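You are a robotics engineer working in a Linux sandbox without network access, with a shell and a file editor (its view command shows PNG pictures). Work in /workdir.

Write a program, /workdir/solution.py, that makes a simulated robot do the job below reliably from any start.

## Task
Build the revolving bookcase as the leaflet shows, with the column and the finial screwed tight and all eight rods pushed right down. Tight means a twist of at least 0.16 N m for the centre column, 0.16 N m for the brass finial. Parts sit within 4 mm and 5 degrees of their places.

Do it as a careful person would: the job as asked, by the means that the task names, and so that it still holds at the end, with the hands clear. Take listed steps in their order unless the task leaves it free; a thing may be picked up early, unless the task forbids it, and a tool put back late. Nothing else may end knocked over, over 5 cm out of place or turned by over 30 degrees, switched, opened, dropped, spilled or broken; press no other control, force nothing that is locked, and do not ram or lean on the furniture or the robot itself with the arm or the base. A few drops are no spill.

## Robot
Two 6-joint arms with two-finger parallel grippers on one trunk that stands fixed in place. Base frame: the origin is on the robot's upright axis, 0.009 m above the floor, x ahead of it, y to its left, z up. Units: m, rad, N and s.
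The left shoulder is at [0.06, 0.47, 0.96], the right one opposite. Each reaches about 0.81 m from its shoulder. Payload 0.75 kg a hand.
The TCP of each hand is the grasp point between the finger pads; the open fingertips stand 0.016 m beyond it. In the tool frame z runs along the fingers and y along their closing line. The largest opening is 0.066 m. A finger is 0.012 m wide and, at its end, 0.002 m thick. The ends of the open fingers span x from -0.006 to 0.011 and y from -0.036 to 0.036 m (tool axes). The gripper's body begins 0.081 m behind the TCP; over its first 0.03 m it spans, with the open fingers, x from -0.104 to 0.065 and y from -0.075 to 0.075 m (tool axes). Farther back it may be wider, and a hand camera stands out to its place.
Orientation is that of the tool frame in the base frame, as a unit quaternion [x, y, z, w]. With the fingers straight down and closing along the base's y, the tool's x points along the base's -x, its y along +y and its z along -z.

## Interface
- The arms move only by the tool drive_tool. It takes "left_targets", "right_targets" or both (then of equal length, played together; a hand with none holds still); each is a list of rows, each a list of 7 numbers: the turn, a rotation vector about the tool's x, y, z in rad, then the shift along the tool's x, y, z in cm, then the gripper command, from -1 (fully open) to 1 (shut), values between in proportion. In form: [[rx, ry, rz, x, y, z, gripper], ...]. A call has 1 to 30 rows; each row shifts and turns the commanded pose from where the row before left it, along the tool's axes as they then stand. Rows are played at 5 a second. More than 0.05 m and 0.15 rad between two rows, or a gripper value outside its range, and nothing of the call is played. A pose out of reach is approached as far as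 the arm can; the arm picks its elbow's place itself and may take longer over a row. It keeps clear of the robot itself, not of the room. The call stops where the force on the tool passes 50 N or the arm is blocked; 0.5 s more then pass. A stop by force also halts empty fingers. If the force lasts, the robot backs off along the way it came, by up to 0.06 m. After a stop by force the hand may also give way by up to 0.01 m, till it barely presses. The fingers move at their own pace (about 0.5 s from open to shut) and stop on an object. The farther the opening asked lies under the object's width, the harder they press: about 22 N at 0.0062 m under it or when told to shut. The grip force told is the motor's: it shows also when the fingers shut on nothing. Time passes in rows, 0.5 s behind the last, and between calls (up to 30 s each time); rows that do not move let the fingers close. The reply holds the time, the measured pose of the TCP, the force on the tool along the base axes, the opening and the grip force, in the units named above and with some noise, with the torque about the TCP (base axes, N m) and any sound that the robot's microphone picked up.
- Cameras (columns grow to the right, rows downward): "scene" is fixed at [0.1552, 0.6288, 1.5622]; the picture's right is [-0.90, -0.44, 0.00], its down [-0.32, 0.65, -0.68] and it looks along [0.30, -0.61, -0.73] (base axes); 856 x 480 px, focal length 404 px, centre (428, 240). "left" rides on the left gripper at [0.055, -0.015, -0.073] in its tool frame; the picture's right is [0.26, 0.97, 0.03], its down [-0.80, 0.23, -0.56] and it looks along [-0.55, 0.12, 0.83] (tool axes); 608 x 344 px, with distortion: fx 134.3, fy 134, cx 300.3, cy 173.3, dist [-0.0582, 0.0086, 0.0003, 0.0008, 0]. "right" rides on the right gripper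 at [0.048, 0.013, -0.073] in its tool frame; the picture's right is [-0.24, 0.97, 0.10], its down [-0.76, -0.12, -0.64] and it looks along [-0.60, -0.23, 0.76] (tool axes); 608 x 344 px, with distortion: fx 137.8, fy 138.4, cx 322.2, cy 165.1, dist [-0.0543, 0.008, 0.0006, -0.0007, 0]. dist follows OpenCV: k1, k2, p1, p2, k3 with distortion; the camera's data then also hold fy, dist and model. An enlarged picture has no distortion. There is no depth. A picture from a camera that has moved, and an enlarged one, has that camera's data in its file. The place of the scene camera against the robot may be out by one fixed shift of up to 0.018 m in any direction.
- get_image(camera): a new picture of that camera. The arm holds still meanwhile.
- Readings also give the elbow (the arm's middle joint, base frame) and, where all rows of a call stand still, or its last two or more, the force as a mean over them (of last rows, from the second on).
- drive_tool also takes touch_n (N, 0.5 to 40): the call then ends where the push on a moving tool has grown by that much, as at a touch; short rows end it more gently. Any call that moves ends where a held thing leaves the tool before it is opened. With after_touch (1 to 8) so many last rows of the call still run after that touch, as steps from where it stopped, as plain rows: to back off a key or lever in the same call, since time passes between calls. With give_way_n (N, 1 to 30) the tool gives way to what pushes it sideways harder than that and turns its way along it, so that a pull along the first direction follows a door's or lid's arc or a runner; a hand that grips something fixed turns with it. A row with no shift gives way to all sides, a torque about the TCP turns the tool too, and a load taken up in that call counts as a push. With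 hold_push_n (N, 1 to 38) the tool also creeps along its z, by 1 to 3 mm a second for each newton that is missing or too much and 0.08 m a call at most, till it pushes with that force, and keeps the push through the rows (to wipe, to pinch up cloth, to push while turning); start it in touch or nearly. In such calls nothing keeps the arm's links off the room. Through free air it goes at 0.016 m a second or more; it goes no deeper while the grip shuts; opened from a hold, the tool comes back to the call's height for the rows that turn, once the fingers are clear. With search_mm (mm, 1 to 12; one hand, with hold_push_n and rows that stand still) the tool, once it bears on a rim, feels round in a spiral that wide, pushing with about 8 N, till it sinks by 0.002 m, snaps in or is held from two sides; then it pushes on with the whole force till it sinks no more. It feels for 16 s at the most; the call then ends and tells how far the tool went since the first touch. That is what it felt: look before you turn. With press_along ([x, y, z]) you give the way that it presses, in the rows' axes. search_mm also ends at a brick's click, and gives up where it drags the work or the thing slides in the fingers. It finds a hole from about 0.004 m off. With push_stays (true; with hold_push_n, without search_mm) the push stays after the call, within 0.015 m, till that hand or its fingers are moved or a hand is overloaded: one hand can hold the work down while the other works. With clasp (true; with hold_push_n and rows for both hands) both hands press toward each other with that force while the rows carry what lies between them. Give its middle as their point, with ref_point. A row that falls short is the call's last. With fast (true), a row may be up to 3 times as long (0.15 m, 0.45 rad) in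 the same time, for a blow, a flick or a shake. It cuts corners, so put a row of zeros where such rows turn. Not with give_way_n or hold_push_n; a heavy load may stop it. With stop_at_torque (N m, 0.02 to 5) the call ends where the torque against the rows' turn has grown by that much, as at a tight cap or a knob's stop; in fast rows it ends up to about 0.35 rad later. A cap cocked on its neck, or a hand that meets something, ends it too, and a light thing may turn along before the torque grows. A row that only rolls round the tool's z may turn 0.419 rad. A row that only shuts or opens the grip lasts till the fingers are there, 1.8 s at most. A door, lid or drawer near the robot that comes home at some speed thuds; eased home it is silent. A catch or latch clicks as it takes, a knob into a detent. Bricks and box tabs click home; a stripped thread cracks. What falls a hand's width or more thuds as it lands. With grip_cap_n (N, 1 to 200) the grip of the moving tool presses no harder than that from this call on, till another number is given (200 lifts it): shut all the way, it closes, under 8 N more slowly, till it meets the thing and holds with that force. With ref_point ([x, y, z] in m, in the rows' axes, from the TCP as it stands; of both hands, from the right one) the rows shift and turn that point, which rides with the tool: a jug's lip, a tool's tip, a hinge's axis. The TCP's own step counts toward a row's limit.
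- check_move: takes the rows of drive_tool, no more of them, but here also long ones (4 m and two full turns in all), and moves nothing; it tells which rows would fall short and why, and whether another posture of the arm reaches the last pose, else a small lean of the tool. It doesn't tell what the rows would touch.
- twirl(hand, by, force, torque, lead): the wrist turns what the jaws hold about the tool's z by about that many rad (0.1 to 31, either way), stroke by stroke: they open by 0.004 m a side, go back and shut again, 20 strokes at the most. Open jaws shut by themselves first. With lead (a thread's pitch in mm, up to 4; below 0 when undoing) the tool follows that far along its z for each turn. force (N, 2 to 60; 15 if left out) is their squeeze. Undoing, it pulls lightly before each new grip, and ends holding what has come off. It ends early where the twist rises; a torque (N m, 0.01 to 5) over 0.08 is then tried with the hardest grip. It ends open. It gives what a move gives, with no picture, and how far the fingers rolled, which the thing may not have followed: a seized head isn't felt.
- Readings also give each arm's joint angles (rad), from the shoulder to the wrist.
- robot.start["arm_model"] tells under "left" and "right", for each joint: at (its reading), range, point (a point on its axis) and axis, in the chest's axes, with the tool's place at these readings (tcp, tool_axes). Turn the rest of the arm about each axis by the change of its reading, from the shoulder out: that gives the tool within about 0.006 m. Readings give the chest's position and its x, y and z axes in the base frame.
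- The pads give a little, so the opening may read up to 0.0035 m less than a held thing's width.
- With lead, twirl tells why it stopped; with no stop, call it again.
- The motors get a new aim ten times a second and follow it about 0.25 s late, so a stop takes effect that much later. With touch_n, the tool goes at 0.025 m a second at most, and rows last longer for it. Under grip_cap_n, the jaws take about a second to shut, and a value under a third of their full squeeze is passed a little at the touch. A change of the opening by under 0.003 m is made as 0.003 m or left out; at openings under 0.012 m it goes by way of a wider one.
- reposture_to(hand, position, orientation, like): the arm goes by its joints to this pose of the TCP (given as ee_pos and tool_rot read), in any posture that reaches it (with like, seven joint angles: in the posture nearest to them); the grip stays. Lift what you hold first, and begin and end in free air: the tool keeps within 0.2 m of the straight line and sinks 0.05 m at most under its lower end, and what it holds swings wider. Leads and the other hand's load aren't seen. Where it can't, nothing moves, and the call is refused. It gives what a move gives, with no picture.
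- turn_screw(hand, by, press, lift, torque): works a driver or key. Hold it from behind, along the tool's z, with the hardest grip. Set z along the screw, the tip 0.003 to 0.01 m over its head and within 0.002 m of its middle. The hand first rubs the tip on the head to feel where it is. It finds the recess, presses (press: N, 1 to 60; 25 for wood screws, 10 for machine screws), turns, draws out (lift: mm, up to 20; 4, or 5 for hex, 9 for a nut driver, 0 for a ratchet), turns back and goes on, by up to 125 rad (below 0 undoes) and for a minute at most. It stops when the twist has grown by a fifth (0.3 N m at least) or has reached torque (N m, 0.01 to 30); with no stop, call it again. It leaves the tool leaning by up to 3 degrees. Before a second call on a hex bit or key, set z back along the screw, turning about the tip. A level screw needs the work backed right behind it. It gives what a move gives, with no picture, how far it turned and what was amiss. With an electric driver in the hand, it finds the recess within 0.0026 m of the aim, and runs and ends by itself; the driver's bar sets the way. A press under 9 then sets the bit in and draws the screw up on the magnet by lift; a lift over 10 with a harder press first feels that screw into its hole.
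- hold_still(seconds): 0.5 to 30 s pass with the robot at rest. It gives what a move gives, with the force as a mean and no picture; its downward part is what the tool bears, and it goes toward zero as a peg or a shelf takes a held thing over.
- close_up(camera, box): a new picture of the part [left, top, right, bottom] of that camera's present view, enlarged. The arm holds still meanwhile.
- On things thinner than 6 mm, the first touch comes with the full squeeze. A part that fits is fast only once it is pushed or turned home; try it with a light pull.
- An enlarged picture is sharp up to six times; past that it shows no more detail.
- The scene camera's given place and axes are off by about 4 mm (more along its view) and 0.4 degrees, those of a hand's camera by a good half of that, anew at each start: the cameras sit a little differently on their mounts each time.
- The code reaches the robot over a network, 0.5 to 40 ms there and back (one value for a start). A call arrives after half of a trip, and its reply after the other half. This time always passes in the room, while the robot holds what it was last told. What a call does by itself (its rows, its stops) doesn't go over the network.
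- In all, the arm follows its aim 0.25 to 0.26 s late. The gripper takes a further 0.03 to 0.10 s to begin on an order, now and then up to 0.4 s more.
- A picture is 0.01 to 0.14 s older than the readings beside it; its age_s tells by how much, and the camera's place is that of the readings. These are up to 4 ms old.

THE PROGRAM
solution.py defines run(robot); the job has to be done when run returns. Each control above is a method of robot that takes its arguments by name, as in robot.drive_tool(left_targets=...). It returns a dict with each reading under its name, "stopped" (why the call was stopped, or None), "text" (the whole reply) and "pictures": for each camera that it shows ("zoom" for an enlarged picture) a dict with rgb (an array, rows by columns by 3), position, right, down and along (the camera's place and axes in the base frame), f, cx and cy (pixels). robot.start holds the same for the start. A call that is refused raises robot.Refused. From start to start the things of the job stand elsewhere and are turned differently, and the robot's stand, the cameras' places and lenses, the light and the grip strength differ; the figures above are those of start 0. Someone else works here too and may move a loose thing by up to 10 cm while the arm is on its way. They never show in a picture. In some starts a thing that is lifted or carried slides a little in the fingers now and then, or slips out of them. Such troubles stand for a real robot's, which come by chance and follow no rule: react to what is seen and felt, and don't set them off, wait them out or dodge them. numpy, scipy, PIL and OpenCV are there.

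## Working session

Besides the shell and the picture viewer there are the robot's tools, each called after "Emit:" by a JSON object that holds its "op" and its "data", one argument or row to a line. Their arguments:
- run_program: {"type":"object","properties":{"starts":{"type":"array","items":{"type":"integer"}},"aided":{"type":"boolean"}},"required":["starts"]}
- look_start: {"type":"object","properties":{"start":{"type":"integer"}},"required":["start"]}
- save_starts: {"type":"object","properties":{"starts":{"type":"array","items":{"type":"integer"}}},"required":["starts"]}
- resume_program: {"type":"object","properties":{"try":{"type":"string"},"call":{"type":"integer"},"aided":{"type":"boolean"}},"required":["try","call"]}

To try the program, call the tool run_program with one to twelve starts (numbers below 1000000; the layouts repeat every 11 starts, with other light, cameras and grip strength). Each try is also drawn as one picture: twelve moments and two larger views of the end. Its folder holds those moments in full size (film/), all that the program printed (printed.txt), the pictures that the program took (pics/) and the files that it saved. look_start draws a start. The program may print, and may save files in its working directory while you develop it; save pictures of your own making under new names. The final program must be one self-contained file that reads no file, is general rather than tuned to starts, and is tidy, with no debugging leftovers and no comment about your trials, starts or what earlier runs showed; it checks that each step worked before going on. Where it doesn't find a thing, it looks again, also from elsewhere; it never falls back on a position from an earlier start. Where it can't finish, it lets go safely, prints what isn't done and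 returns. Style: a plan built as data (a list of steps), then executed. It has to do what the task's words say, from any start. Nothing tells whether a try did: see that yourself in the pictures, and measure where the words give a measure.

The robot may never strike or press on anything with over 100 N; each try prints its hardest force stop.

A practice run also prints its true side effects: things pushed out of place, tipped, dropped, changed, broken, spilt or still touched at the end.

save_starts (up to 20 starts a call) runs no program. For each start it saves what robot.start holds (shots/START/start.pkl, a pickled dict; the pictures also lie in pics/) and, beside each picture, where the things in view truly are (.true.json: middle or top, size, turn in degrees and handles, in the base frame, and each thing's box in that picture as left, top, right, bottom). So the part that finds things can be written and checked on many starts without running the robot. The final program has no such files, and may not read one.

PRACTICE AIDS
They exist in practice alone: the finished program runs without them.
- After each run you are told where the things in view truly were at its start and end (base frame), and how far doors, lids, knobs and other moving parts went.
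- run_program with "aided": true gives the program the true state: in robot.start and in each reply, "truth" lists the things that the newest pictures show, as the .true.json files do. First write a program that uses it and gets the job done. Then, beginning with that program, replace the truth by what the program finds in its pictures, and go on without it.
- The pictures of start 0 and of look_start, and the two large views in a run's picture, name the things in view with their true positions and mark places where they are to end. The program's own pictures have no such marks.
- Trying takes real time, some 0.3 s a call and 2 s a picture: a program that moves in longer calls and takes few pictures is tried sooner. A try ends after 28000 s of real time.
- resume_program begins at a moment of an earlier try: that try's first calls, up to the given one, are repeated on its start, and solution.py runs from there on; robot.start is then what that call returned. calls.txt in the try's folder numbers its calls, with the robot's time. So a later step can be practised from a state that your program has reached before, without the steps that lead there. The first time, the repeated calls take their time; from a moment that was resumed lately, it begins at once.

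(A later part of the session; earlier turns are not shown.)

```bash
cd /workdir && cat src/i_job.py
```

```text
# ---------------------------------------------------------------- the job

LANDMARKS = ("shelf", "top", "rack", "stand", "foot")
SMALL_PARTS = ("column", "ring", "finial")
SCREWED = ("column", "finial")
SWEEP = 156 * MM


def from_stretch(points, a, b):
    """Level distances of points from the stretch between a and b."""
    run, offsets = (b - a)[:2], (points - a)[..., :2]
    share = np.clip(offsets @ run / max(run @ run, 1e-9), 0, 1)
    return np.linalg.norm(offsets - share[..., None] * run, axis=-1)


def some_of(frames, count):
    return np.random.default_rng(0).permutation(frames)[:count]


class Job:
    """The steps of the build. Each one checks its own result and may be run again after a setback."""

    def __init__(self, robot):
        self.robot, self.scene = robot, Scene(robot)
        self.hands = Hands(self.scene)
        self.belief, self.pilot = self.scene.belief, self.hands.pilot
        self.site, self.wanted, self.berth = None, None, None

    def find(self, part, tiles):
        """Looks for a part, or a holder with what stands in it, anywhere in some close-ups; tells whether it is there."""
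        scene = self.scene
        content, slots = HOLDERS.get(part.kind, (None, ()))
        inside = [other for other in scene.parts if other.parent is part]
        slots = () if part in scene.parts else slots
        places = [slot[:3, 3] for slot in slots] + [part.local(other.place) for other in inside if content]
        fit = scene.search(part.filled(places) if places else part, tiles, [part, *inside])
        if fit:
            scene.rest(part, fit.found.frame, spread([15, 15, 0.1], [0, 0, 4]))
            for slot in slots:
                scene.put(Body(content), part, part.seat(slot), spread([1.2, 0.7, 0.7], [1.2, 1.2 * (content == "rod"), 0.5]))
            scene.observe(fit.view, part)
        return bool(fit)

    def find_loose(self, part, tiles):
        """As find, for a known part that may have fallen or been knocked over."""
        fit = self.scene.search(part, tiles, [part], fallen=True)
        with contextlib.suppress(Setback):
            if fit:
                self.scene.put(part, self.scene.table, fit.found.frame, spread(8, 4), pose(fit.found.ball()[0]))
                self.scene.observe(fit.view, part)
                self.hands.gauge(part)
                return True
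        return False

    def nearest_arm(self, place):
        return min(self.scene.arms, key=lambda arm: away(place, arm.shoulder))

    def lookouts(self, spots):
        """The camera of a hand that is held over each of some spots of the table in turn, and that spot."""
        for spot in (np.r_[spot[:2], self.scene.height] for spot in spots):
            arm = self.nearest_arm(spot)
            with contextlib.suppress(Setback):
                self.hands.employ(arm)
                self.pilot.overlook(arm, spot)
                yield arm.camera, spot

    def vantages(self, *likely):
        """Sets of close-ups of the likely spots and then of the whole table: with the arms parked, and from over it."""
        scene = self.scene
        self.hands.employ(None)
        for spot in likely:
            yield scene.tiles(scene.camera, spot[:2] + [[-0.13], [0.13]])
        for spots in (likely, [(0.42, side * out) for out in (0.1, 0.4) for side in (1, -1)]):
            for camera, spot in self.lookouts(spots):
                yield scene.tiles(camera, spot[:2] + [[-0.25], [0.25]])
            yield scene.tiles(scene.camera)

    def seek(self, part, *likely):
        find = self.find_loose if part in self.scene.parts and part.kind in TUMBLES else self.find
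        if not any(find(part, tiles) for tiles in self.vantages(*likely)):
            raise Setback(f"the {part.kind} is nowhere to be seen")

    def missing(self):
        return (Body(kind, size=self.belief.size) for kind in LANDMARKS + SMALL_PARTS if not self.scene.every(kind))

    def survey(self):
        """Finds what the scene camera shows, and looks further only while there is too little to calibrate on."""
        for tiles in self.vantages():
            for part in self.missing():
                self.find(part, tiles)
            if sum(part.kind in LANDMARKS for part in self.missing()) < 2:
                return
        raise Setback("too few parts are to be seen")

    def gather(self):
        """Finds the parts that were hidden, and where the table has room."""
        scene = self.scene
        for part in self.missing():
            self.seek(part)
        for camera, _ in self.lookouts([(0.42, -0.42), (0.42, 0.42)]):
            scene.map_table(camera)
        self.hands.employ(None)
        for part in scene.parts:
            scene.look(scene.camera, part)
        scene.map_table(scene.camera)

    def calibrate(self):
        """Looks at the large parts from many postures, which tells where each arm and camera truly is."""
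        scene = self.scene
        for arm in scene.arms:
            self.hands.employ(arm)
            near = sorted((part for part in scene.parts if part.kind in LANDMARKS), key=lambda part: norm(part.place - arm.shoulder))[:3]
            for count, roll in enumerate((0, 0, 0, 1.2, -1.2, 1.2, -1.2, 1.2, -1.2)):
                try:
                    self.pilot.inspect(arm, near[count % 3], (0.24, 0.36), (-0.2, 0.9), (roll - 0.4, roll + 0.4), 60 * MM)
                except Setback:
                    continue
                for part in near[count % 3:] + near[:count % 3]:
                    scene.look(arm.camera, part, self.hands.leeway(part) if count > 2 else None)
            if self.belief.doubt(arm.tool, near[0], arm.tool.place)[3:].max() > 0.6 * DEG:
                raise Setback(f"the {arm.name} hand's camera saw too little")

    def choose_site(self, arm):
        """Where the bookcase revolves freely, both arms reach it and the given one gets right over its axis."""
        scene, sweep = self.scene, SWEEP * self.belief.size
        sites = np.stack(np.meshgrid(np.arange(0.19 + sweep, 0.5, 0.004), np.arange(-0.2, 0.2, 0.004), [scene.height]), -1).reshape(-1, 3)
        cost = 30 * np.maximum(away(sites, arm.shoulder) - 0.522, 0) + away(sites, scene.other(arm).shoulder)
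        for kind, radius, weight in (("rack", sweep + 0.015, 30), ("stand", sweep + 0.015, 30), ("top", 0.1, 60), ("top", sweep + 0.01, 3)):
            cost += weight * np.maximum(radius - scene.the(kind).distance(sites), 0)
        return sites[cost.argmin()]

    def fetch(self, part, goals, rise, liking=None, **wishes):
        """Takes a part in a way that gets it to one of the goals, if need be by setting it down elsewhere first."""
        self.wanted, self.berth = part, None
        for arm in self.scene.arms:
            if arm.load:
                move = arm.load is part and self.hands.regoal(arm, goals, rise, liking)
                if move:
                    return move
                self.hands.put_back()
        for relays in (2, 1, 0):
            move = self.hands.plan(part, goals, rise, liking, **wishes)
            if move:
                self.hands.take(part, move)
                return move
            if not (relays and part.parent is self.scene.table and self.relay(part, goals, rise, liking)):
                raise Setback(f"the {part.kind} is out of reach")

    def relay(self, part, goals, rise, liking):
        """Stands a part where it can be taken on to the goals, or else lays it where it can be stood up; tells whether it did."""
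        attitudes = [np.eye(3)] * (part.kind not in ("partition", "rod"))
        if lies(part, part.frame):
            attitudes.append(swing(part.axis, unit(level(part.axis))) @ part.frame[:3, :3])
        for axes in attitudes:
            stops = some_of(self.scene.free_stops(part, axes), 3000)
            extra = self.hands.onward(part, stops, some_of(goals, 200), rise, liking) + away(stops[:, :3, 3], part.place)
            move = self.hands.plan(part, stops, 80 * MM, extra=extra)
            if move:
                self.hands.take(part, move)
                self.hands.set_down(move, stops[move.choice])
                return True
            goals, rise, liking = stops[np.isfinite(extra)], 80 * MM, None
        return False

    def stow(self, part, holder, turns):
        """Puts a stray partition or rod back in its holder, from which it can be taken the right way."""
        slots = np.array(HOLDERS[holder.kind][1])
        slots = slots[self.vacant(holder, part.kind, slots[:, :3, 3])]
        depth = holder.outline[:, 2].max() - slots[0, 2, 3]
        move, goal = self.fetch_for(part, holder, (slots[:, None] @ turns).reshape(-1, 4, 4), depth)
        self.hands.seat(move, goal, depth * MM, 10 * MM)

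    def make_room(self):
        """Stands aside what is in the bookcase's way. What is screwed on goes to the arm that has more room for it."""
        scene, size = self.scene, self.belief.size
        spots = scene.free_stops(scene.the("column"))[:, :3, 3]
        arm = max(scene.arms, key=lambda arm: (away(spots, arm.shoulder) < 0.45).sum())
        self.site = site = self.choose_site(arm)

        def leeway(points, kind):
            track = from_stretch(points, scene.the("foot").place, site) - 0.081 * size
            return np.minimum(track, away(points, site) - SWEEP * size - 0.025) if kind in SCREWED else track

        for kind in ("shelf", "column", "finial", "ring"):
            part = scene.the(kind)
            stranded = kind in SCREWED and away(part.place, arm.shoulder) > 0.55
            if leeway(skin_of(part, part.frame), kind).min() < 0.012 or stranded or lies(part, part.frame) or part.parent is not scene.table:
                stops = scene.free_stops(part)
                reach = np.min([away(stops[:, :3, 3], one.shoulder) for one in ([arm] if kind in SCREWED else scene.arms)], axis=0)
                goals = stops[(leeway(skin_of(part, stops), kind).min(1) > 0.025) & (reach < 0.53) & (reach > 0.26)]
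                move = self.fetch(part, goals, 80 * MM, extra=2 * away(goals[:, :3, 3], part.place))
                self.hands.set_down(move, goals[move.choice])

    def draw_foot(self):
        """Slides the foot, which is too heavy to lift, to the site; one finger pushes on the spindle."""
        foot = self.wanted = self.scene.the("foot")
        for _ in range(5):
            shift = level(self.site - foot.place)
            if norm(shift) < 7 * MM:
                self.hands.focus = foot.place + np.outer([0.06, 0.22], EZ), self.scene.parts, 0.3
                return
            across = foot.frame[:3, :3].T @ np.cross(EZ, unit(shift))
            move = self.hands.plan(foot, shifted(foot.frame, shift)[None], 60 * MM, lambda axes: 8 * (axes[:, :, 1] @ across) ** 2)
            if move is None:
                raise Setback("the foot is out of reach")
            self.hands.seize(foot, move)
            self.hands.drag(foot, move, shift)
        raise Setback("the foot does not come")

    def fetch_for(self, part, host, seats, depth, **wishes):
        """Takes a part to the best of the seats, which are given in the host's mm; returns the move and that seat as a node."""
        move = self.fetch(part, host.seat(seats), (depth + 22) * MM, **wishes)
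        self.berth = Node(inverse(host.frame) @ host.seat(seats[move.choice]), host)
        return move, self.berth

    def stack(self, kind, host, height, depth, turns=ANY_TURN):
        """Threads a part onto the bookcase's axis."""
        part, host = self.scene.the(kind), self.scene.the(host)
        if part.parent is not host:
            move, goal = self.fetch_for(part, host, pose(height * EZ) @ turns, depth)
            self.hands.seat(move, goal, depth * MM * host.size)
        self.hands.examine(part)

    @property
    def station(self):
        """The bearing, from the bookcase's axis, at which rods go in: between the robot and the arm that fetches them."""
        arm = self.nearest_arm(self.scene.the("stand").place)
        return bearing(arm.shoulder - self.site) + arm.side * 45 * DEG

    def stack_board(self, kind, host, height, depth):
        """The shelf goes on with a pair of rod holes at the station, and the top square with it."""
        yaw = self.station - bearing(ROD_HOLES[:2].sum(0)) if kind == "shelf" else self.scene.the("shelf").yaw
        self.stack(kind, host, height, depth, upright(np.zeros(3), yaw - self.scene.the(host).yaw) @ QUARTERS)

    def screw(self, kind, host, height):
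        hands, part, host = self.hands, self.scene.the(kind), self.scene.the(host)
        if part.parent is host:
            move = self.regrip(part, plumb)
        else:
            move, goal = self.fetch_for(part, host, pose((height + 6.5) * EZ) @ ANY_TURN, 5, liking=plumb)
            hands.start_thread(move.arm, goal)
            self.scene.put(part, host, shifted(goal.frame, -1 * MM * EZ), SEATED)
        hands.let_go(move.arm, move.handle, 5 * MM)
        hands.tighten(part, move)
        self.scene.put(part, host, host.seat(pose(height * EZ)), spread([0.3, 0.3, 2], 0.3))
        hands.review(move.arm)
        hands.examine(part)
        if host.local(part.place)[2] > height + 3.5:
            raise Setback(f"the {kind} got tight short of its seat")

    def regrip(self, part, liking):
        move = self.hands.plan(part, part.frame[None], 30 * MM, liking)
        if move is None:
            raise Setback(f"the {part.kind} is out of reach")
        self.hands.seize(part, move)
        return move

    def fitted(self, kind):
        return [part for part in self.scene.every(kind) if part.parent is self.scene.the("shelf")]

    def vacant(self, host, kind, places):
        """Which of the places in a host hold no part of that kind."""
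        there = [part.place for part in self.scene.every(kind) if part.parent is host]
        return np.array([all(away(place, other) > 12 * MM for other in there) for place in host.at(places)])

    def next_of(self, kind):
        """Of the parts of a kind that are still to go in, one that has left its holder, or else the nearest to an arm."""
        left = [part for part in self.scene.every(kind) if part.parent is not self.scene.the("shelf")]
        return min(left, key=lambda part: (in_holder(part), min(away(part.place, arm.shoulder) for arm in self.scene.arms)))

    def host_of(self, part):
        """What a part rests on, or was taken from."""
        return self.hands.origin[0].parent if any(arm.load is part for arm in self.scene.arms) else part.parent

    def slot_partition(self, number):
        """Brings a partition in from the side, just over the shelf, and lowers it into a groove that is turned within reach."""
        if len(self.fitted("partition")) >= number:
            return
        hands, shelf, part = self.hands, self.scene.the("shelf"), self.next_of("partition")
        grooves = shifted(GROOVES[self.vacant(shelf, "partition", GROOVES[:, :3, 3])], 8 * EZ)
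        seats = np.r_[grooves, grooves @ QUARTERS[2]]

        def asides():
            return shelf.seat(np.r_[grooves, grooves])[:, :3, :3] @ [22 * MM, 22 * MM, 0]

        def manner(arm, tools):
            return hands.effort(arm, shifted(tools, np.repeat(asides(), len(tools) // len(seats), 0)), 35 * MM)

        if self.host_of(part) is self.scene.table:
            self.stow(part, self.scene.the("rack"), QUARTERS[::2])
        if self.fitted("partition") and in_holder(part):
            hands.present(self.fitted("partition"), [0, np.pi / 2, -np.pi / 2], lambda: hands.plan(part, shelf.seat(seats), 30 * MM, manner=manner))
        move, goal = self.fetch_for(part, shelf, seats, 8.5, manner=manner)
        hands.bring(move.arm, goal, 8.5 * MM, asides()[move.choice])
        hands.lower(move.arm, goal, 8.5 * MM)
        hands.release(move, goal, 50 * MM)

    def straighten(self):
        """Stands up any partition that leans in its groove."""
        hands = self.hands
        for _ in range(6):
            for part in self.fitted("partition"):
                hands.gauge(part)
            part = max(self.fitted("partition"), key=lambda part: tilt(part.offset))
            if tilt(part.offset) < 2 * DEG:
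                return
            part.offset = upright(part.offset[:3, 3], bearing(part.offset[:, 0]))
            hands.present(self.fitted("rod") or [other for other in self.fitted("partition") if other is not part],
                          np.arange(-180, 180, 20) * DEG, lambda: hands.flank(part))
            hands.right(part)
        raise Setback("the partitions do not stay upright")

    def thread_rod(self, rod):
        """Turns a vacant hole to the station and feeds a rod's tip through the top board there."""
        hands, shelf, top = self.hands, self.scene.the("shelf"), self.scene.the("top")
        holes = ROD_HOLES[self.vacant(shelf, "rod", ROD_HOLES)]
        offsets = np.array([wrap(self.station - shelf.yaw - bearing(hole)) for hole in holes])
        nearest = np.abs(offsets).argmin()
        if len(holes) == len(ROD_HOLES):
            pair = apply(upright(shelf.place, self.station - bearing(ROD_HOLES[:2].sum(0))), 0.95 * ROD_HOLES[:2] * shelf.size * MM)
            hands.focus = np.concatenate([pair + height * EZ for height in (0.03, 0.1, 0.22)]), self.scene.every("rod"), 0.23
        elif abs(offsets[nearest]) > 30 * DEG and in_holder(rod):
            hands.revolve(self.fitted("rod"), offsets[np.abs(offsets - offsets[nearest]) < 0.4].mean())
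        outward = unit(level(shelf.at(holes[nearest]) - shelf.place))
        mouth = ROD_HOLES[away(top.at(ROD_HOLES), shelf.at(holes[nearest])).argmin()]

        def manner(arm, tools):
            overhang = np.abs(top.local((tools @ arm.mount)[:, :3, 3])[:, :2]).max(1)
            return 4 * (1 - (tools[:, :3, 1] @ outward) ** 2) + 1.5 * ramp(overhang, 130, 110) + hands.effort(arm, tools, -0.17)

        move, goal = self.fetch_for(rod, top, pose(mouth) @ ANY_TURN, 10, manner=manner)
        self.berth = Node(shifted(goal.offset, -162 * MM * top.size * EZ), top)
        hands.bring(move.arm, goal, 10 * MM)
        hands.lower(move.arm, goal, 10 * MM, 4 * MM)
        hands.origin = self.berth, move

    def insert_rod(self, number):
        hands, shelf, top = self.hands, self.scene.the("shelf"), self.scene.the("top")
        while len(self.fitted("rod")) < number:
            rod = self.next_of("rod")
            if self.host_of(rod) is self.scene.table:
                self.stow(rod, self.scene.the("stand"), ANY_TURN)
            if self.host_of(rod) is not top:
                self.thread_rod(rod)
            hole = ROD_HOLES[away(shelf.at(ROD_HOLES), rod.place).argmin()]
            move, goal = self.fetch_for(rod, shelf, pose(hole + 8 * EZ) @ ANY_TURN, 8.5)
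            top.offset = top.offset @ upright(np.zeros(3), self.skew)
            hands.plunge(move.arm, goal, 8.5 * MM)
            move.arm.press(8.0)
            hands.shortfall(move.arm, goal)
            hands.release(move, goal, 40 * MM)
            self.check_rod(rod)

    @property
    def skew(self):
        """The turn that would set the top board square with the shelf."""
        return wrap(self.scene.the("shelf").yaw - self.scene.the("top").yaw, np.pi / 2)

    def check_rod(self, rod):
        self.hands.gauge(rod)
        if rod.parent.local(rod.place)[2] > 12:
            self.belief.attach(rod, self.scene.the("top"))
            raise Setback("a rod is not right down")

    def check_all(self):
        """Makes sure that the later steps have upset nothing."""
        self.insert_rod(len(ROD_HOLES))
        self.straighten()
        for rod in self.fitted("rod"):
            self.check_rod(rod)
        for arm in self.scene.arms:
            self.hands.review(arm)
        if abs(self.skew) > 1.2 * DEG:
            self.hands.revolve(self.fitted("rod"), 0)

    def trace(self, part, place):
        """Finds a part that left the fingers at a place: back where it came from, where it was to go, or lying about."""
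        for seat in (self.hands.origin[0], self.berth):
            if seat and seat.parent is not self.scene.table and away(seat.place, place) < 20 * MM:
                self.scene.put(part, seat.parent, seat.frame, spread([1.5, 1.5, 3], 2))
                if any((self.scene.look(camera, part) or 0) > 0.7 for camera in self.hands.outlooks(part)):
                    return
        self.seek(part, place)

    def recover(self):
        """Frees the hand after a setback, and finds the wanted part again unless that is still held."""
        scene, hands, part = self.scene, self.hands, self.wanted
        for arm in scene.arms:
            if arm.name not in hands.posts:
                hands.disengage(arm)
            if hands.focus:
                hands.review(arm)
        if hands.lost is not None:
            self.trace(part, hands.lost)
            hands.lost = None
        elif part and (in_holder(part) or part.parent is scene.table):
            loose = part.parent if in_holder(part) else part
            try:
                hands.confirm(loose)
            except Setback:
                self.seek(loose, loose.place)

    def stand_down(self):
        """Lets go of everything safely and clears the hands away."""
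        for arm, means in itertools.product(self.scene.arms, (self.hands.put_back, self.hands.put_down)):
            with contextlib.suppress(Setback):
                if arm.load:
                    means()
        with contextlib.suppress(Setback):
            self.hands.employ(None)

    def attempt(self, step):
        """Runs a step, again and again while anything goes wrong; tells whether it got done."""
        for count in range(8):
            try:
                if count:
                    self.recover()
                step.action(self, *step.arguments)
                return True
            except Exception as trouble:
                print(f"{step.title}: {trouble}")
        return False


Step = namedtuple("Step", "title action arguments", defaults=[()])
PLAN = [
    Step("find the parts", Job.survey),
    Step("calibrate the arms", Job.calibrate),
    Step("find the hidden parts", Job.gather),
    Step("make room", Job.make_room),
    Step("foot within reach", Job.draw_foot),
    Step("ring on the spindle", Job.stack, ("ring", "foot", 26, 62.5)),
    Step("shelf on the spindle", Job.stack_board, ("shelf", "foot", 36, 52.5)),
    Step("column screwed tight", Job.screw, ("column", "foot", 76)),
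    *(Step(f"partition {n} in its groove", Job.slot_partition, (n,)) for n in range(1, 5)),
    Step("partitions upright", Job.straighten),
    Step("top board on the pin", Job.stack_board, ("top", "column", 130, 40)),
    *(Step(f"rod {n} pushed down", Job.insert_rod, (n,)) for n in range(1, 9)),
    Step("finial screwed tight", Job.screw, ("finial", "column", 158.5)),
    Step("everything in its place", Job.check_all),
]


def run(robot):
    job = Job(robot)
    undone = list(itertools.dropwhile(job.attempt, PLAN))
    job.stand_down()
    print("Not done: " + "; ".join(step.title for step in undone) if undone else "The bookcase is built.")
```

```bash
cd /workdir && cat src/f_scene.py src/b_tree.py
```

```text
# ---------------------------------------------------------------- what is where

TRUSTED, FOUND = 0.55, 0.62
WORK_AREA = np.array([[0.19, -0.66], [0.71, 0.58]])
FINE_GRID = np.stack(np.meshgrid(np.arange(0.17, 0.72, 0.004), np.arange(-0.8, 0.8, 0.004), [0]), -1)[:, :, 0]
SLID = spread([12, 12, 0.3], [0, 0, 6])
SYMMETRY = {"shelf": 90, "top": 90, "rack": 180, "stand": 180, "partition": 180}
TUMBLES = {"ring": (30, (25, 90)), "finial": (20, (25, 90, 115)), "column": (12, (45, 70, 90, 110, 135)),
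           "rod": (4, (40, 70, 89, 110, 140)), "partition": (10, range(0, 91, 15)),
           "shelf": (10, (10, 20, 30, 45, 60)), "top": (10, (10, 20, 30, 45, 60))}


def stance_of(part, axes):
    """The frame with the given axes at which a part has its middle over the origin and its lowest point level with it."""
    turned = part.twin(pose(axes=axes))
    return pose(-level(turned.ball()[0]) - turned.corners()[:, 2].min() * EZ, axes)


def stances(part, fallen):
    """The ways a part may rest. One that has fallen may also lie or lean: its tumbles are a step of yaw and some tilts."""
    step, tilts = TUMBLES[part.kind] if fallen else (12, [90] * (part.kind == "column"))
    sides = [0, 90] if part.kind == "partition" else [0]
    angles = {*itertools.product(range(0, SYMMETRY.get(part.kind, 1), 10), [0], [0]), *itertools.product(range(0, 360, step), tilts, sides)}
    return [stance_of(part, axes) for axes in Rotation.from_euler("ZXY", sorted(angles), degrees=True).as_matrix()]


def grown(mask, cells):
    return cv2.dilate(mask.astype(np.uint8), cv2.getStructuringElement(cv2.MORPH_ELLIPSE, (2 * cells + 1,) * 2)) > 0


def within(outline):
    """The cells of the fine grid that lie among some points."""
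    hull = ConvexHull(outline[:, :2]).equations
    return (FINE_GRID[..., :2] @ hull[:, :2].T + hull[:, 2]).max(-1) < 0


class Scene:
    """The estimate of the arms, the cameras and the parts, and the ways of looking at them."""

    def __init__(self, robot):
        self.robot, self.belief, self.parts = robot, Belief(), []
        self.arms = [Arm(robot, name, self.belief) for name in ("left", "right")]
        picture = robot.start["pictures"]["scene"]
        self.camera = self.belief.add(Camera("scene", picture, picture_frame(picture)), spread(10, 0.4))
        self.table = self.belief.add(Node(pose([0, 0, 0.738])), spread([0, 0, 8], 0))
        self.plinth, self.mapped = Body("plinth"), np.zeros(FINE_GRID.shape[:2], bool)

    @property
    def height(self):
        return self.table.place[2]

    def other(self, arm):
        return self.arms[arm is self.arms[0]]

    def every(self, kind):
        return [part for part in self.parts if part.kind == kind]

    def the(self, kind):
        return self.every(kind)[0]

    def put(self, part, parent, frame, deviations, about=None):
        part.size = self.belief.size
        self.belief.put(part, parent, frame, deviations, about)
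        if part not in self.parts:
            self.parts.append(part)

    def rest(self, part, frame, deviations):
        """Notes that a part rests on the table."""
        corners = part.twin(frame).corners()
        self.put(part, self.table, shifted(frame, (self.height - corners[:, 2].min()) * EZ), deviations, pose(corners.mean(0)))

    def screens(self, camera, *without):
        """All that may stand between a camera and a part."""
        robot = [body for arm in self.arms for body in arm.bodies()[:3 if camera is arm.camera else None]]
        return [part for part in self.parts if part not in without] + robot + [self.plinth]

    def view(self, camera, points, margin=10 * MM):
        """A close-up of some points, or None if they are out of the camera's sight."""
        box = camera.box(points, margin)
        if box is None:
            return None
        try:
            picture = self.robot.close_up(camera=camera.name, box=box)["pictures"]["zoom"]
        except self.robot.Refused:
            return None
        for arm in self.arms:
            if camera is arm.camera:
                arm.read_pose(picture_frame(picture) @ inverse(arm.mount))
        return View(picture, camera)

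    def fit(self, view, part):
        return Fit(view, part, self.screens(view.camera, part), self.belief.sighting(part, view.camera)[1])

    def observe(self, view, part, leeway=None):
        """Updates a part from a view, and returns the share of its edges that were found; None if it is hidden.

        The leeway (node, deviations, frame) tells what may have moved if the part is not where it was."""
        fit = view and self.fit(view, part)
        if not fit or fit.count < 14:
            return None
        if leeway and (fit.support < 0.75 or fit.surprise > 5):
            before = self.belief.covariance.copy()
            self.belief.loosen(*leeway)
            wider = self.fit(view, part)
            if wider.count >= 14 and wider.support > max(fit.support + (0.12 if fit.surprise < 5 else -0.02), TRUSTED):
                fit = wider
            else:
                self.belief.covariance = before
        if fit.support < TRUSTED + 0.2 * ramp(norm(fit.found.axis - part.axis), 1 * DEG, 2.5 * DEG) or fit.surprise > 6:
            return min(fit.support, TRUSTED - 0.01) if fit.count >= 30 else None
        self.belief.absorb(fit)
        return fit.support

    def look(self, camera, part, leeway=None):
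        doubt = self.belief.doubt(part, camera, part.place)[:3].max()
        return self.observe(self.view(camera, part.corners(), 15 * MM + 2.5 * doubt), part, leeway)

    def tiles(self, camera, area=WORK_AREA):
        """Close-ups that cover an area, each with the middles of the cells that it shows."""
        counts = np.ceil(np.ptp(area, axis=0) / 0.262).astype(int)
        xs, ys = (low + (np.arange(count) + 0.5) * (high - low) / count for low, high, count in zip(*area, counts))
        rows = [np.array([[x, y, self.height] for x in xs]) for y in ys]
        corners = np.array([[x, y, z] for x in (-0.15, 0.15) for y in (-0.22, 0.22) for z in (0, 0.12)])
        views = [(self.view(camera, (cells[:, None] + corners).reshape(-1, 3)), cells) for cells in rows]
        return [(view, cells) for view, cells in views if view]

    def resting_places(self, cell, step, supports):
        """A grid of points on the table around the middle of a cell, and on top of the supports there."""
        ticks, sky = np.arange(-0.135, 0.135, step), cell + 50 * EZ
        spots = cell + np.stack(np.meshgrid(ticks, ticks, [0]), -1).reshape(-1, 3)
        rise = 50 - cast_rays(sky, unit(spots - sky), supports)[0]
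        return np.r_[spots, spots[rise > 0] + np.outer(rise[rise > 0], EZ)]

    def search(self, sought, tiles, without, fallen=False):
        """The best fit of a body that rests anywhere in the tiles, borne out by a close-up; else None."""
        step = np.clip(0.07 * sought.ball()[1], 3 * MM, {"stand": 6, "rod": 4}.get(sought.kind, 10) * MM)
        supports = [part for part in self.parts + [self.plinth] if fallen and part not in without]
        growth = 0.008 + np.sqrt(self.belief.covariance[0, 0])
        bodies, hits = [sought.twin(stance) for stance in stances(sought, fallen)], []
        for view, cells in tiles:
            sweep = Sweep(view, self.screens(view.camera, *without))
            for spots in (self.resting_places(cell, step, supports) for cell in cells):
                hits += [(*sweep.best(body, spots, step), view) for body in bodies]

        def refit(view, frame, reach):
            part = sought.twin(frame)
            root = np.diag(np.r_[np.zeros(6), growth])
            root[:6, :6] = twists(pose(part.ball()[0]), part.place) * (spread(reach + 3, 6) if fallen else spread([reach, reach, 0.5], [0, 0, 5]))
            return Fit(view, part, self.screens(view.camera, *without), root @ root.T)

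        rough = [(score, refit(view, frame, step / MM)) for score, frame, view in sorted(hits, key=lambda hit: -hit[0])[:20 if fallen else 10]]
        rough = [fit for score, fit in sorted(rough, key=lambda pair: -pair[0] - pair[1].support) if fit.count >= 20]
        close = []
        for fit in rough[:5]:
            if fit.support > max(0.4, rough[0].support - 0.2) and all(norm(fit.found.place - c.body.place) > 0.012 for c in close):
                view = self.view(fit.view.camera, fit.found.corners(), 15 * MM)
                close += [refit(view, fit.found.frame, 3)] if view else []
        return max((fit for fit in close if fit.support > FOUND and fit.count >= 30), key=lambda fit: fit.support, default=None)

    def map_table(self, camera):
        """Maps what a camera shows of the plain and unbroken surface on which the parts lie."""
        grid, eye = FINE_GRID + self.height * EZ, camera.place
        view = self.view(camera, grid.reshape(-1, 3)[::37])
        tone = np.stack(tones(cv2.GaussianBlur(view.sample(view.project(grid)), (0, 0), 0.8)), -1)
        amid, shown = within(np.concatenate([part.corners() for part in self.parts])), view.shows(view.project(grid))
        hidden = grown(np.isfinite(cast_rays(eye, unit(grid - eye).reshape(-1, 3), self.screens(camera))[0]).reshape(amid.shape), 3)
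        if not (amid & shown & ~hidden).any():
            return
        plain = (np.abs(tone - np.median(tone[amid & shown & ~hidden], 0)) < [0.6, 0.1, 0.12]).all(-1) & shown
        smooth = (cv2.morphologyEx(tone, cv2.MORPH_GRADIENT, np.ones((3, 3))) < [0.13, 0.05, 0.06]).all(-1)
        patches = cv2.connectedComponents((~grown(hidden | ~plain | ~smooth, 2)).astype(np.uint8), connectivity=4)[1]
        wide = np.isin(patches, patches[~grown(patches == 0, 9)])
        surface = grown(np.isin(patches, patches[~grown(~amid, 5) | grown(amid, 14) & wide]) & (patches > 0), 2)
        self.mapped |= within(grid[surface | amid]) & (surface | amid | plain & ~hidden | grown(hidden, 2) & grown(amid, 8))

    def free_stops(self, part, axes=np.eye(3)):
        """Frames at which a part can rest on the mapped table, clear of the others, with the given axes turned any way."""
        surface, gap = np.uint8(~grown(~self.mapped, 2)), (15 if part.kind in ("shelf", "top") else 37) * MM
        others, stops = [other for other in self.parts if other is not part], []
        for stance in ANY_TURN @ stance_of(part, axes):
            points = skin_of(part, stance)
            shadow = cv2.fillConvexPoly(np.zeros((91, 91), np.uint8), cv2.convexHull(np.int32(45.5 + points[:, :2] / 0.004)), 1)
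            inside = cv2.erode(surface, shadow, borderValue=0) & (FINE_GRID[..., 0] + points[:, 0].min() - gap > 0.185)
            spots = FINE_GRID[::5, ::5][inside[::5, ::5] > 0] + self.height * EZ
            stops.append(shifted(stance, spots[gaps(spots[:, None] + points, 0, others) > gap]))
        return np.concatenate(stops)


# ---------------------------------------------------------------- poses and the doubt about them

def twists(frame, point):
    """How a point shifts and turns, in world axes, per shift and turn of the frame along its own axes."""
    axes = frame[:3, :3]
    return np.block([[axes, np.cross(axes.T, point - frame[:3, 3]).T], [np.zeros((3, 3)), axes]])


def spread(shift, angle):
    """Standard deviations of a pose, from mm and degrees."""
    return np.r_[np.broadcast_to(shift, 3) * MM, np.broadcast_to(angle, 3) * DEG]


class Node:
    """A frame that rides on a parent."""

    def __init__(self, offset, parent=None):
        self.offset, self.parent, self.slot = offset, parent, None

    @property
    def frame(self):
        return self.offset if self.parent is None else self.parent.frame @ self.offset

    @property
    def place(self):
        return self.frame[:3, 3].copy()

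    @property
    def axis(self):
        return self.frame[:3, 2].copy()

    @property
    def yaw(self):
        return bearing(self.frame[:3, 0])

    def motions(self, point):
        return twists(self.frame, point)

    def correct(self, step):
        self.offset = self.offset @ pose(step[:3], turn(step[3:]))


class Body(Node):
    """A shape at a pose. Its play tells how far its pieces may be out of place."""

    play = 0.0

    def __init__(self, kind, frame=np.eye(4), size=1.0):
        super().__init__(frame)
        self.kind, self.size, self.shapes, self.outline = kind, size, SHAPES[kind], CORNERS[kind]

    def twin(self, frame, growth=0.0):
        other = copy.copy(self)
        other.offset, other.parent, other.slot, other.size = frame, None, None, self.size * (1 + growth)
        return other

    def filled(self, places):
        """A twin of a holder, in one piece with the parts that stand at the given places in it."""
        other = self.twin(self.frame)
        other.shapes = self.shapes + [Moved(SHAPES[HOLDERS[self.kind][0]][0], place) for place in places]
        other.outline, other.play = np.concatenate([shape.corners() for shape in other.shapes]), 2 * MM
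        return other

    def at(self, points):
        return apply(self.frame, np.asarray(points, float) * self.size * MM)

    def local(self, points):
        return apply(inverse(self.frame), points) / (self.size * MM)

    def corners(self):
        return self.at(self.outline)

    def ball(self):
        """Middle and radius of a sphere around the body."""
        low, high = self.outline.min(0), self.outline.max(0)
        return self.at((low + high) / 2), norm(high - low) / 2 * self.size * MM

    def distance(self, points):
        local = self.local(points)
        return np.min([shape.distance(local) for shape in self.shapes], axis=0) * self.size * MM

    def seat(self, frame):
        """The world pose of a frame that is given in the body's own mm."""
        return self.frame @ pose(frame[..., :3, 3] * self.size * MM, frame[..., :3, :3])


def skin_of(part, frames):
    """Points all over a part that stands at a frame, or at each of several."""
    points = np.concatenate([shape.skin() for shape in part.shapes]) * part.size * MM
    return points @ np.swapaxes(frames[..., :3, :3], -1, -2) + frames[..., None, :3, 3]


def gaps(points, radii, bodies):
    """The least gap, up to 0.1 m, between each row of spheres and the bodies."""
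    out = np.full(points.shape[:2], 0.1)
    radii = np.broadcast_to(radii, out.shape)
    for body in bodies:
        middle, radius = body.ball()
        near = ((points - middle) ** 2).sum(-1) < (radius + radii + 0.06) ** 2
        if near.any():
            out[near] = np.minimum(out[near], body.distance(points[near]) - radii[near])
    return out.min(1)


class Belief:
    """One Kalman filter over the kit's size, the arms' and cameras' calibration and the poses of all parts."""

    def __init__(self):
        self.size, self.nodes = 1.0, []
        self.covariance = np.array([[0.04 ** 2]])

    def add(self, node, deviations):
        count = len(self.covariance)
        node.slot = slice(count, count + len(deviations))
        self.covariance = np.pad(self.covariance, (0, len(deviations)))
        self.nodes.append(node)
        self.reset(node, deviations)
        return node

    def reset(self, node, deviations):
        self.covariance[node.slot, :] = self.covariance[:, node.slot] = 0
        self.covariance[node.slot, node.slot] = np.diag(np.square(deviations))

    def jacobian(self, node, point):
        out = np.zeros((6, len(self.covariance)))
        while node is not None:
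            if node.slot is not None:
                out[:, node.slot] = node.motions(point)
            node = node.parent
        return out

    def loosen(self, node, deviations, about=None):
        """Adds doubt along and about the axes of the given frame."""
        about = node.frame if about is None else about
        root = np.linalg.solve(node.motions(node.place), twists(about, node.place)) * deviations
        self.covariance[node.slot, node.slot] += root @ root.T

    def put(self, node, parent, frame, deviations, about=None):
        """Starts afresh on a node's pose."""
        node.parent, node.offset = parent, inverse(parent.frame) @ frame
        if node.slot is None:
            self.add(node, np.zeros(6))
        self.reset(node, np.zeros(6))
        self.loosen(node, deviations, about)

    def attach(self, node, parent):
        """Lets a node ride on another parent, keeping all that is known of its pose."""
        frame, point = node.frame, node.place
        change = np.eye(len(self.covariance))
        change[node.slot] = np.linalg.solve(node.motions(point), self.jacobian(node, point) - self.jacobian(parent, point))
        self.covariance = change @ self.covariance @ change.T
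        node.parent, node.offset = parent, inverse(parent.frame) @ frame

    def relation(self, node, other, point):
        """Jacobian and covariance of a node's shift at a point, its turn and its growth, against another node."""
        rows = np.vstack([self.jacobian(node, point) - self.jacobian(other, point), np.eye(1, len(self.covariance))])
        return rows, rows @ self.covariance @ rows.T

    def doubt(self, node, other, point):
        return np.sqrt(np.abs(np.diag(self.relation(node, other, point)[1])[:6]))

    def sighting(self, body, camera):
        """As relation, with the error that any one picture of the body has."""
        rows, covariance = self.relation(body, camera, body.place)
        corners = body.corners()
        middle, length = corners.mean(0), np.ptp(corners, axis=0).max()
        error = 0.15 * MM + 0.2 * MM * norm(middle - camera.place)
        root = np.eye(7)
        root[:6, :6] = twists(pose(middle), body.place)
        root[:3, 6] = body.place - middle
        root = root * np.r_[[error] * 3, [2 * error / length] * 3, 2.5 * error / length]
        return rows, covariance + root @ root.T

    def absorb(self, fit):
        """Takes a fit into account."""
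        body, camera = fit.body, fit.view.camera
        seen, done = inverse(fit.view.frame) @ fit.found.frame, 0
        for _ in range(3):
            rows, covariance = self.sighting(body, camera)
            error = np.r_[gap(camera.frame @ seen, body.frame), fit.found.size / body.size - 1]
            gain = self.covariance @ rows.T @ np.linalg.inv(np.eye(7) + fit.information @ covariance)
            step = gain @ (fit.gradient + fit.information @ (error + (rows * done).sum(1)))
            self.correct(step - done)
            done = step
        self.covariance -= gain @ fit.information @ rows @ self.covariance
        self.covariance = (self.covariance + self.covariance.T) / 2
        fit.view.frame = camera.frame

    def correct(self, step):
        self.size *= 1 + step[0]
        for node in self.nodes:
            node.correct(step[node.slot])
            if isinstance(node, Body):
                node.size = self.size
```

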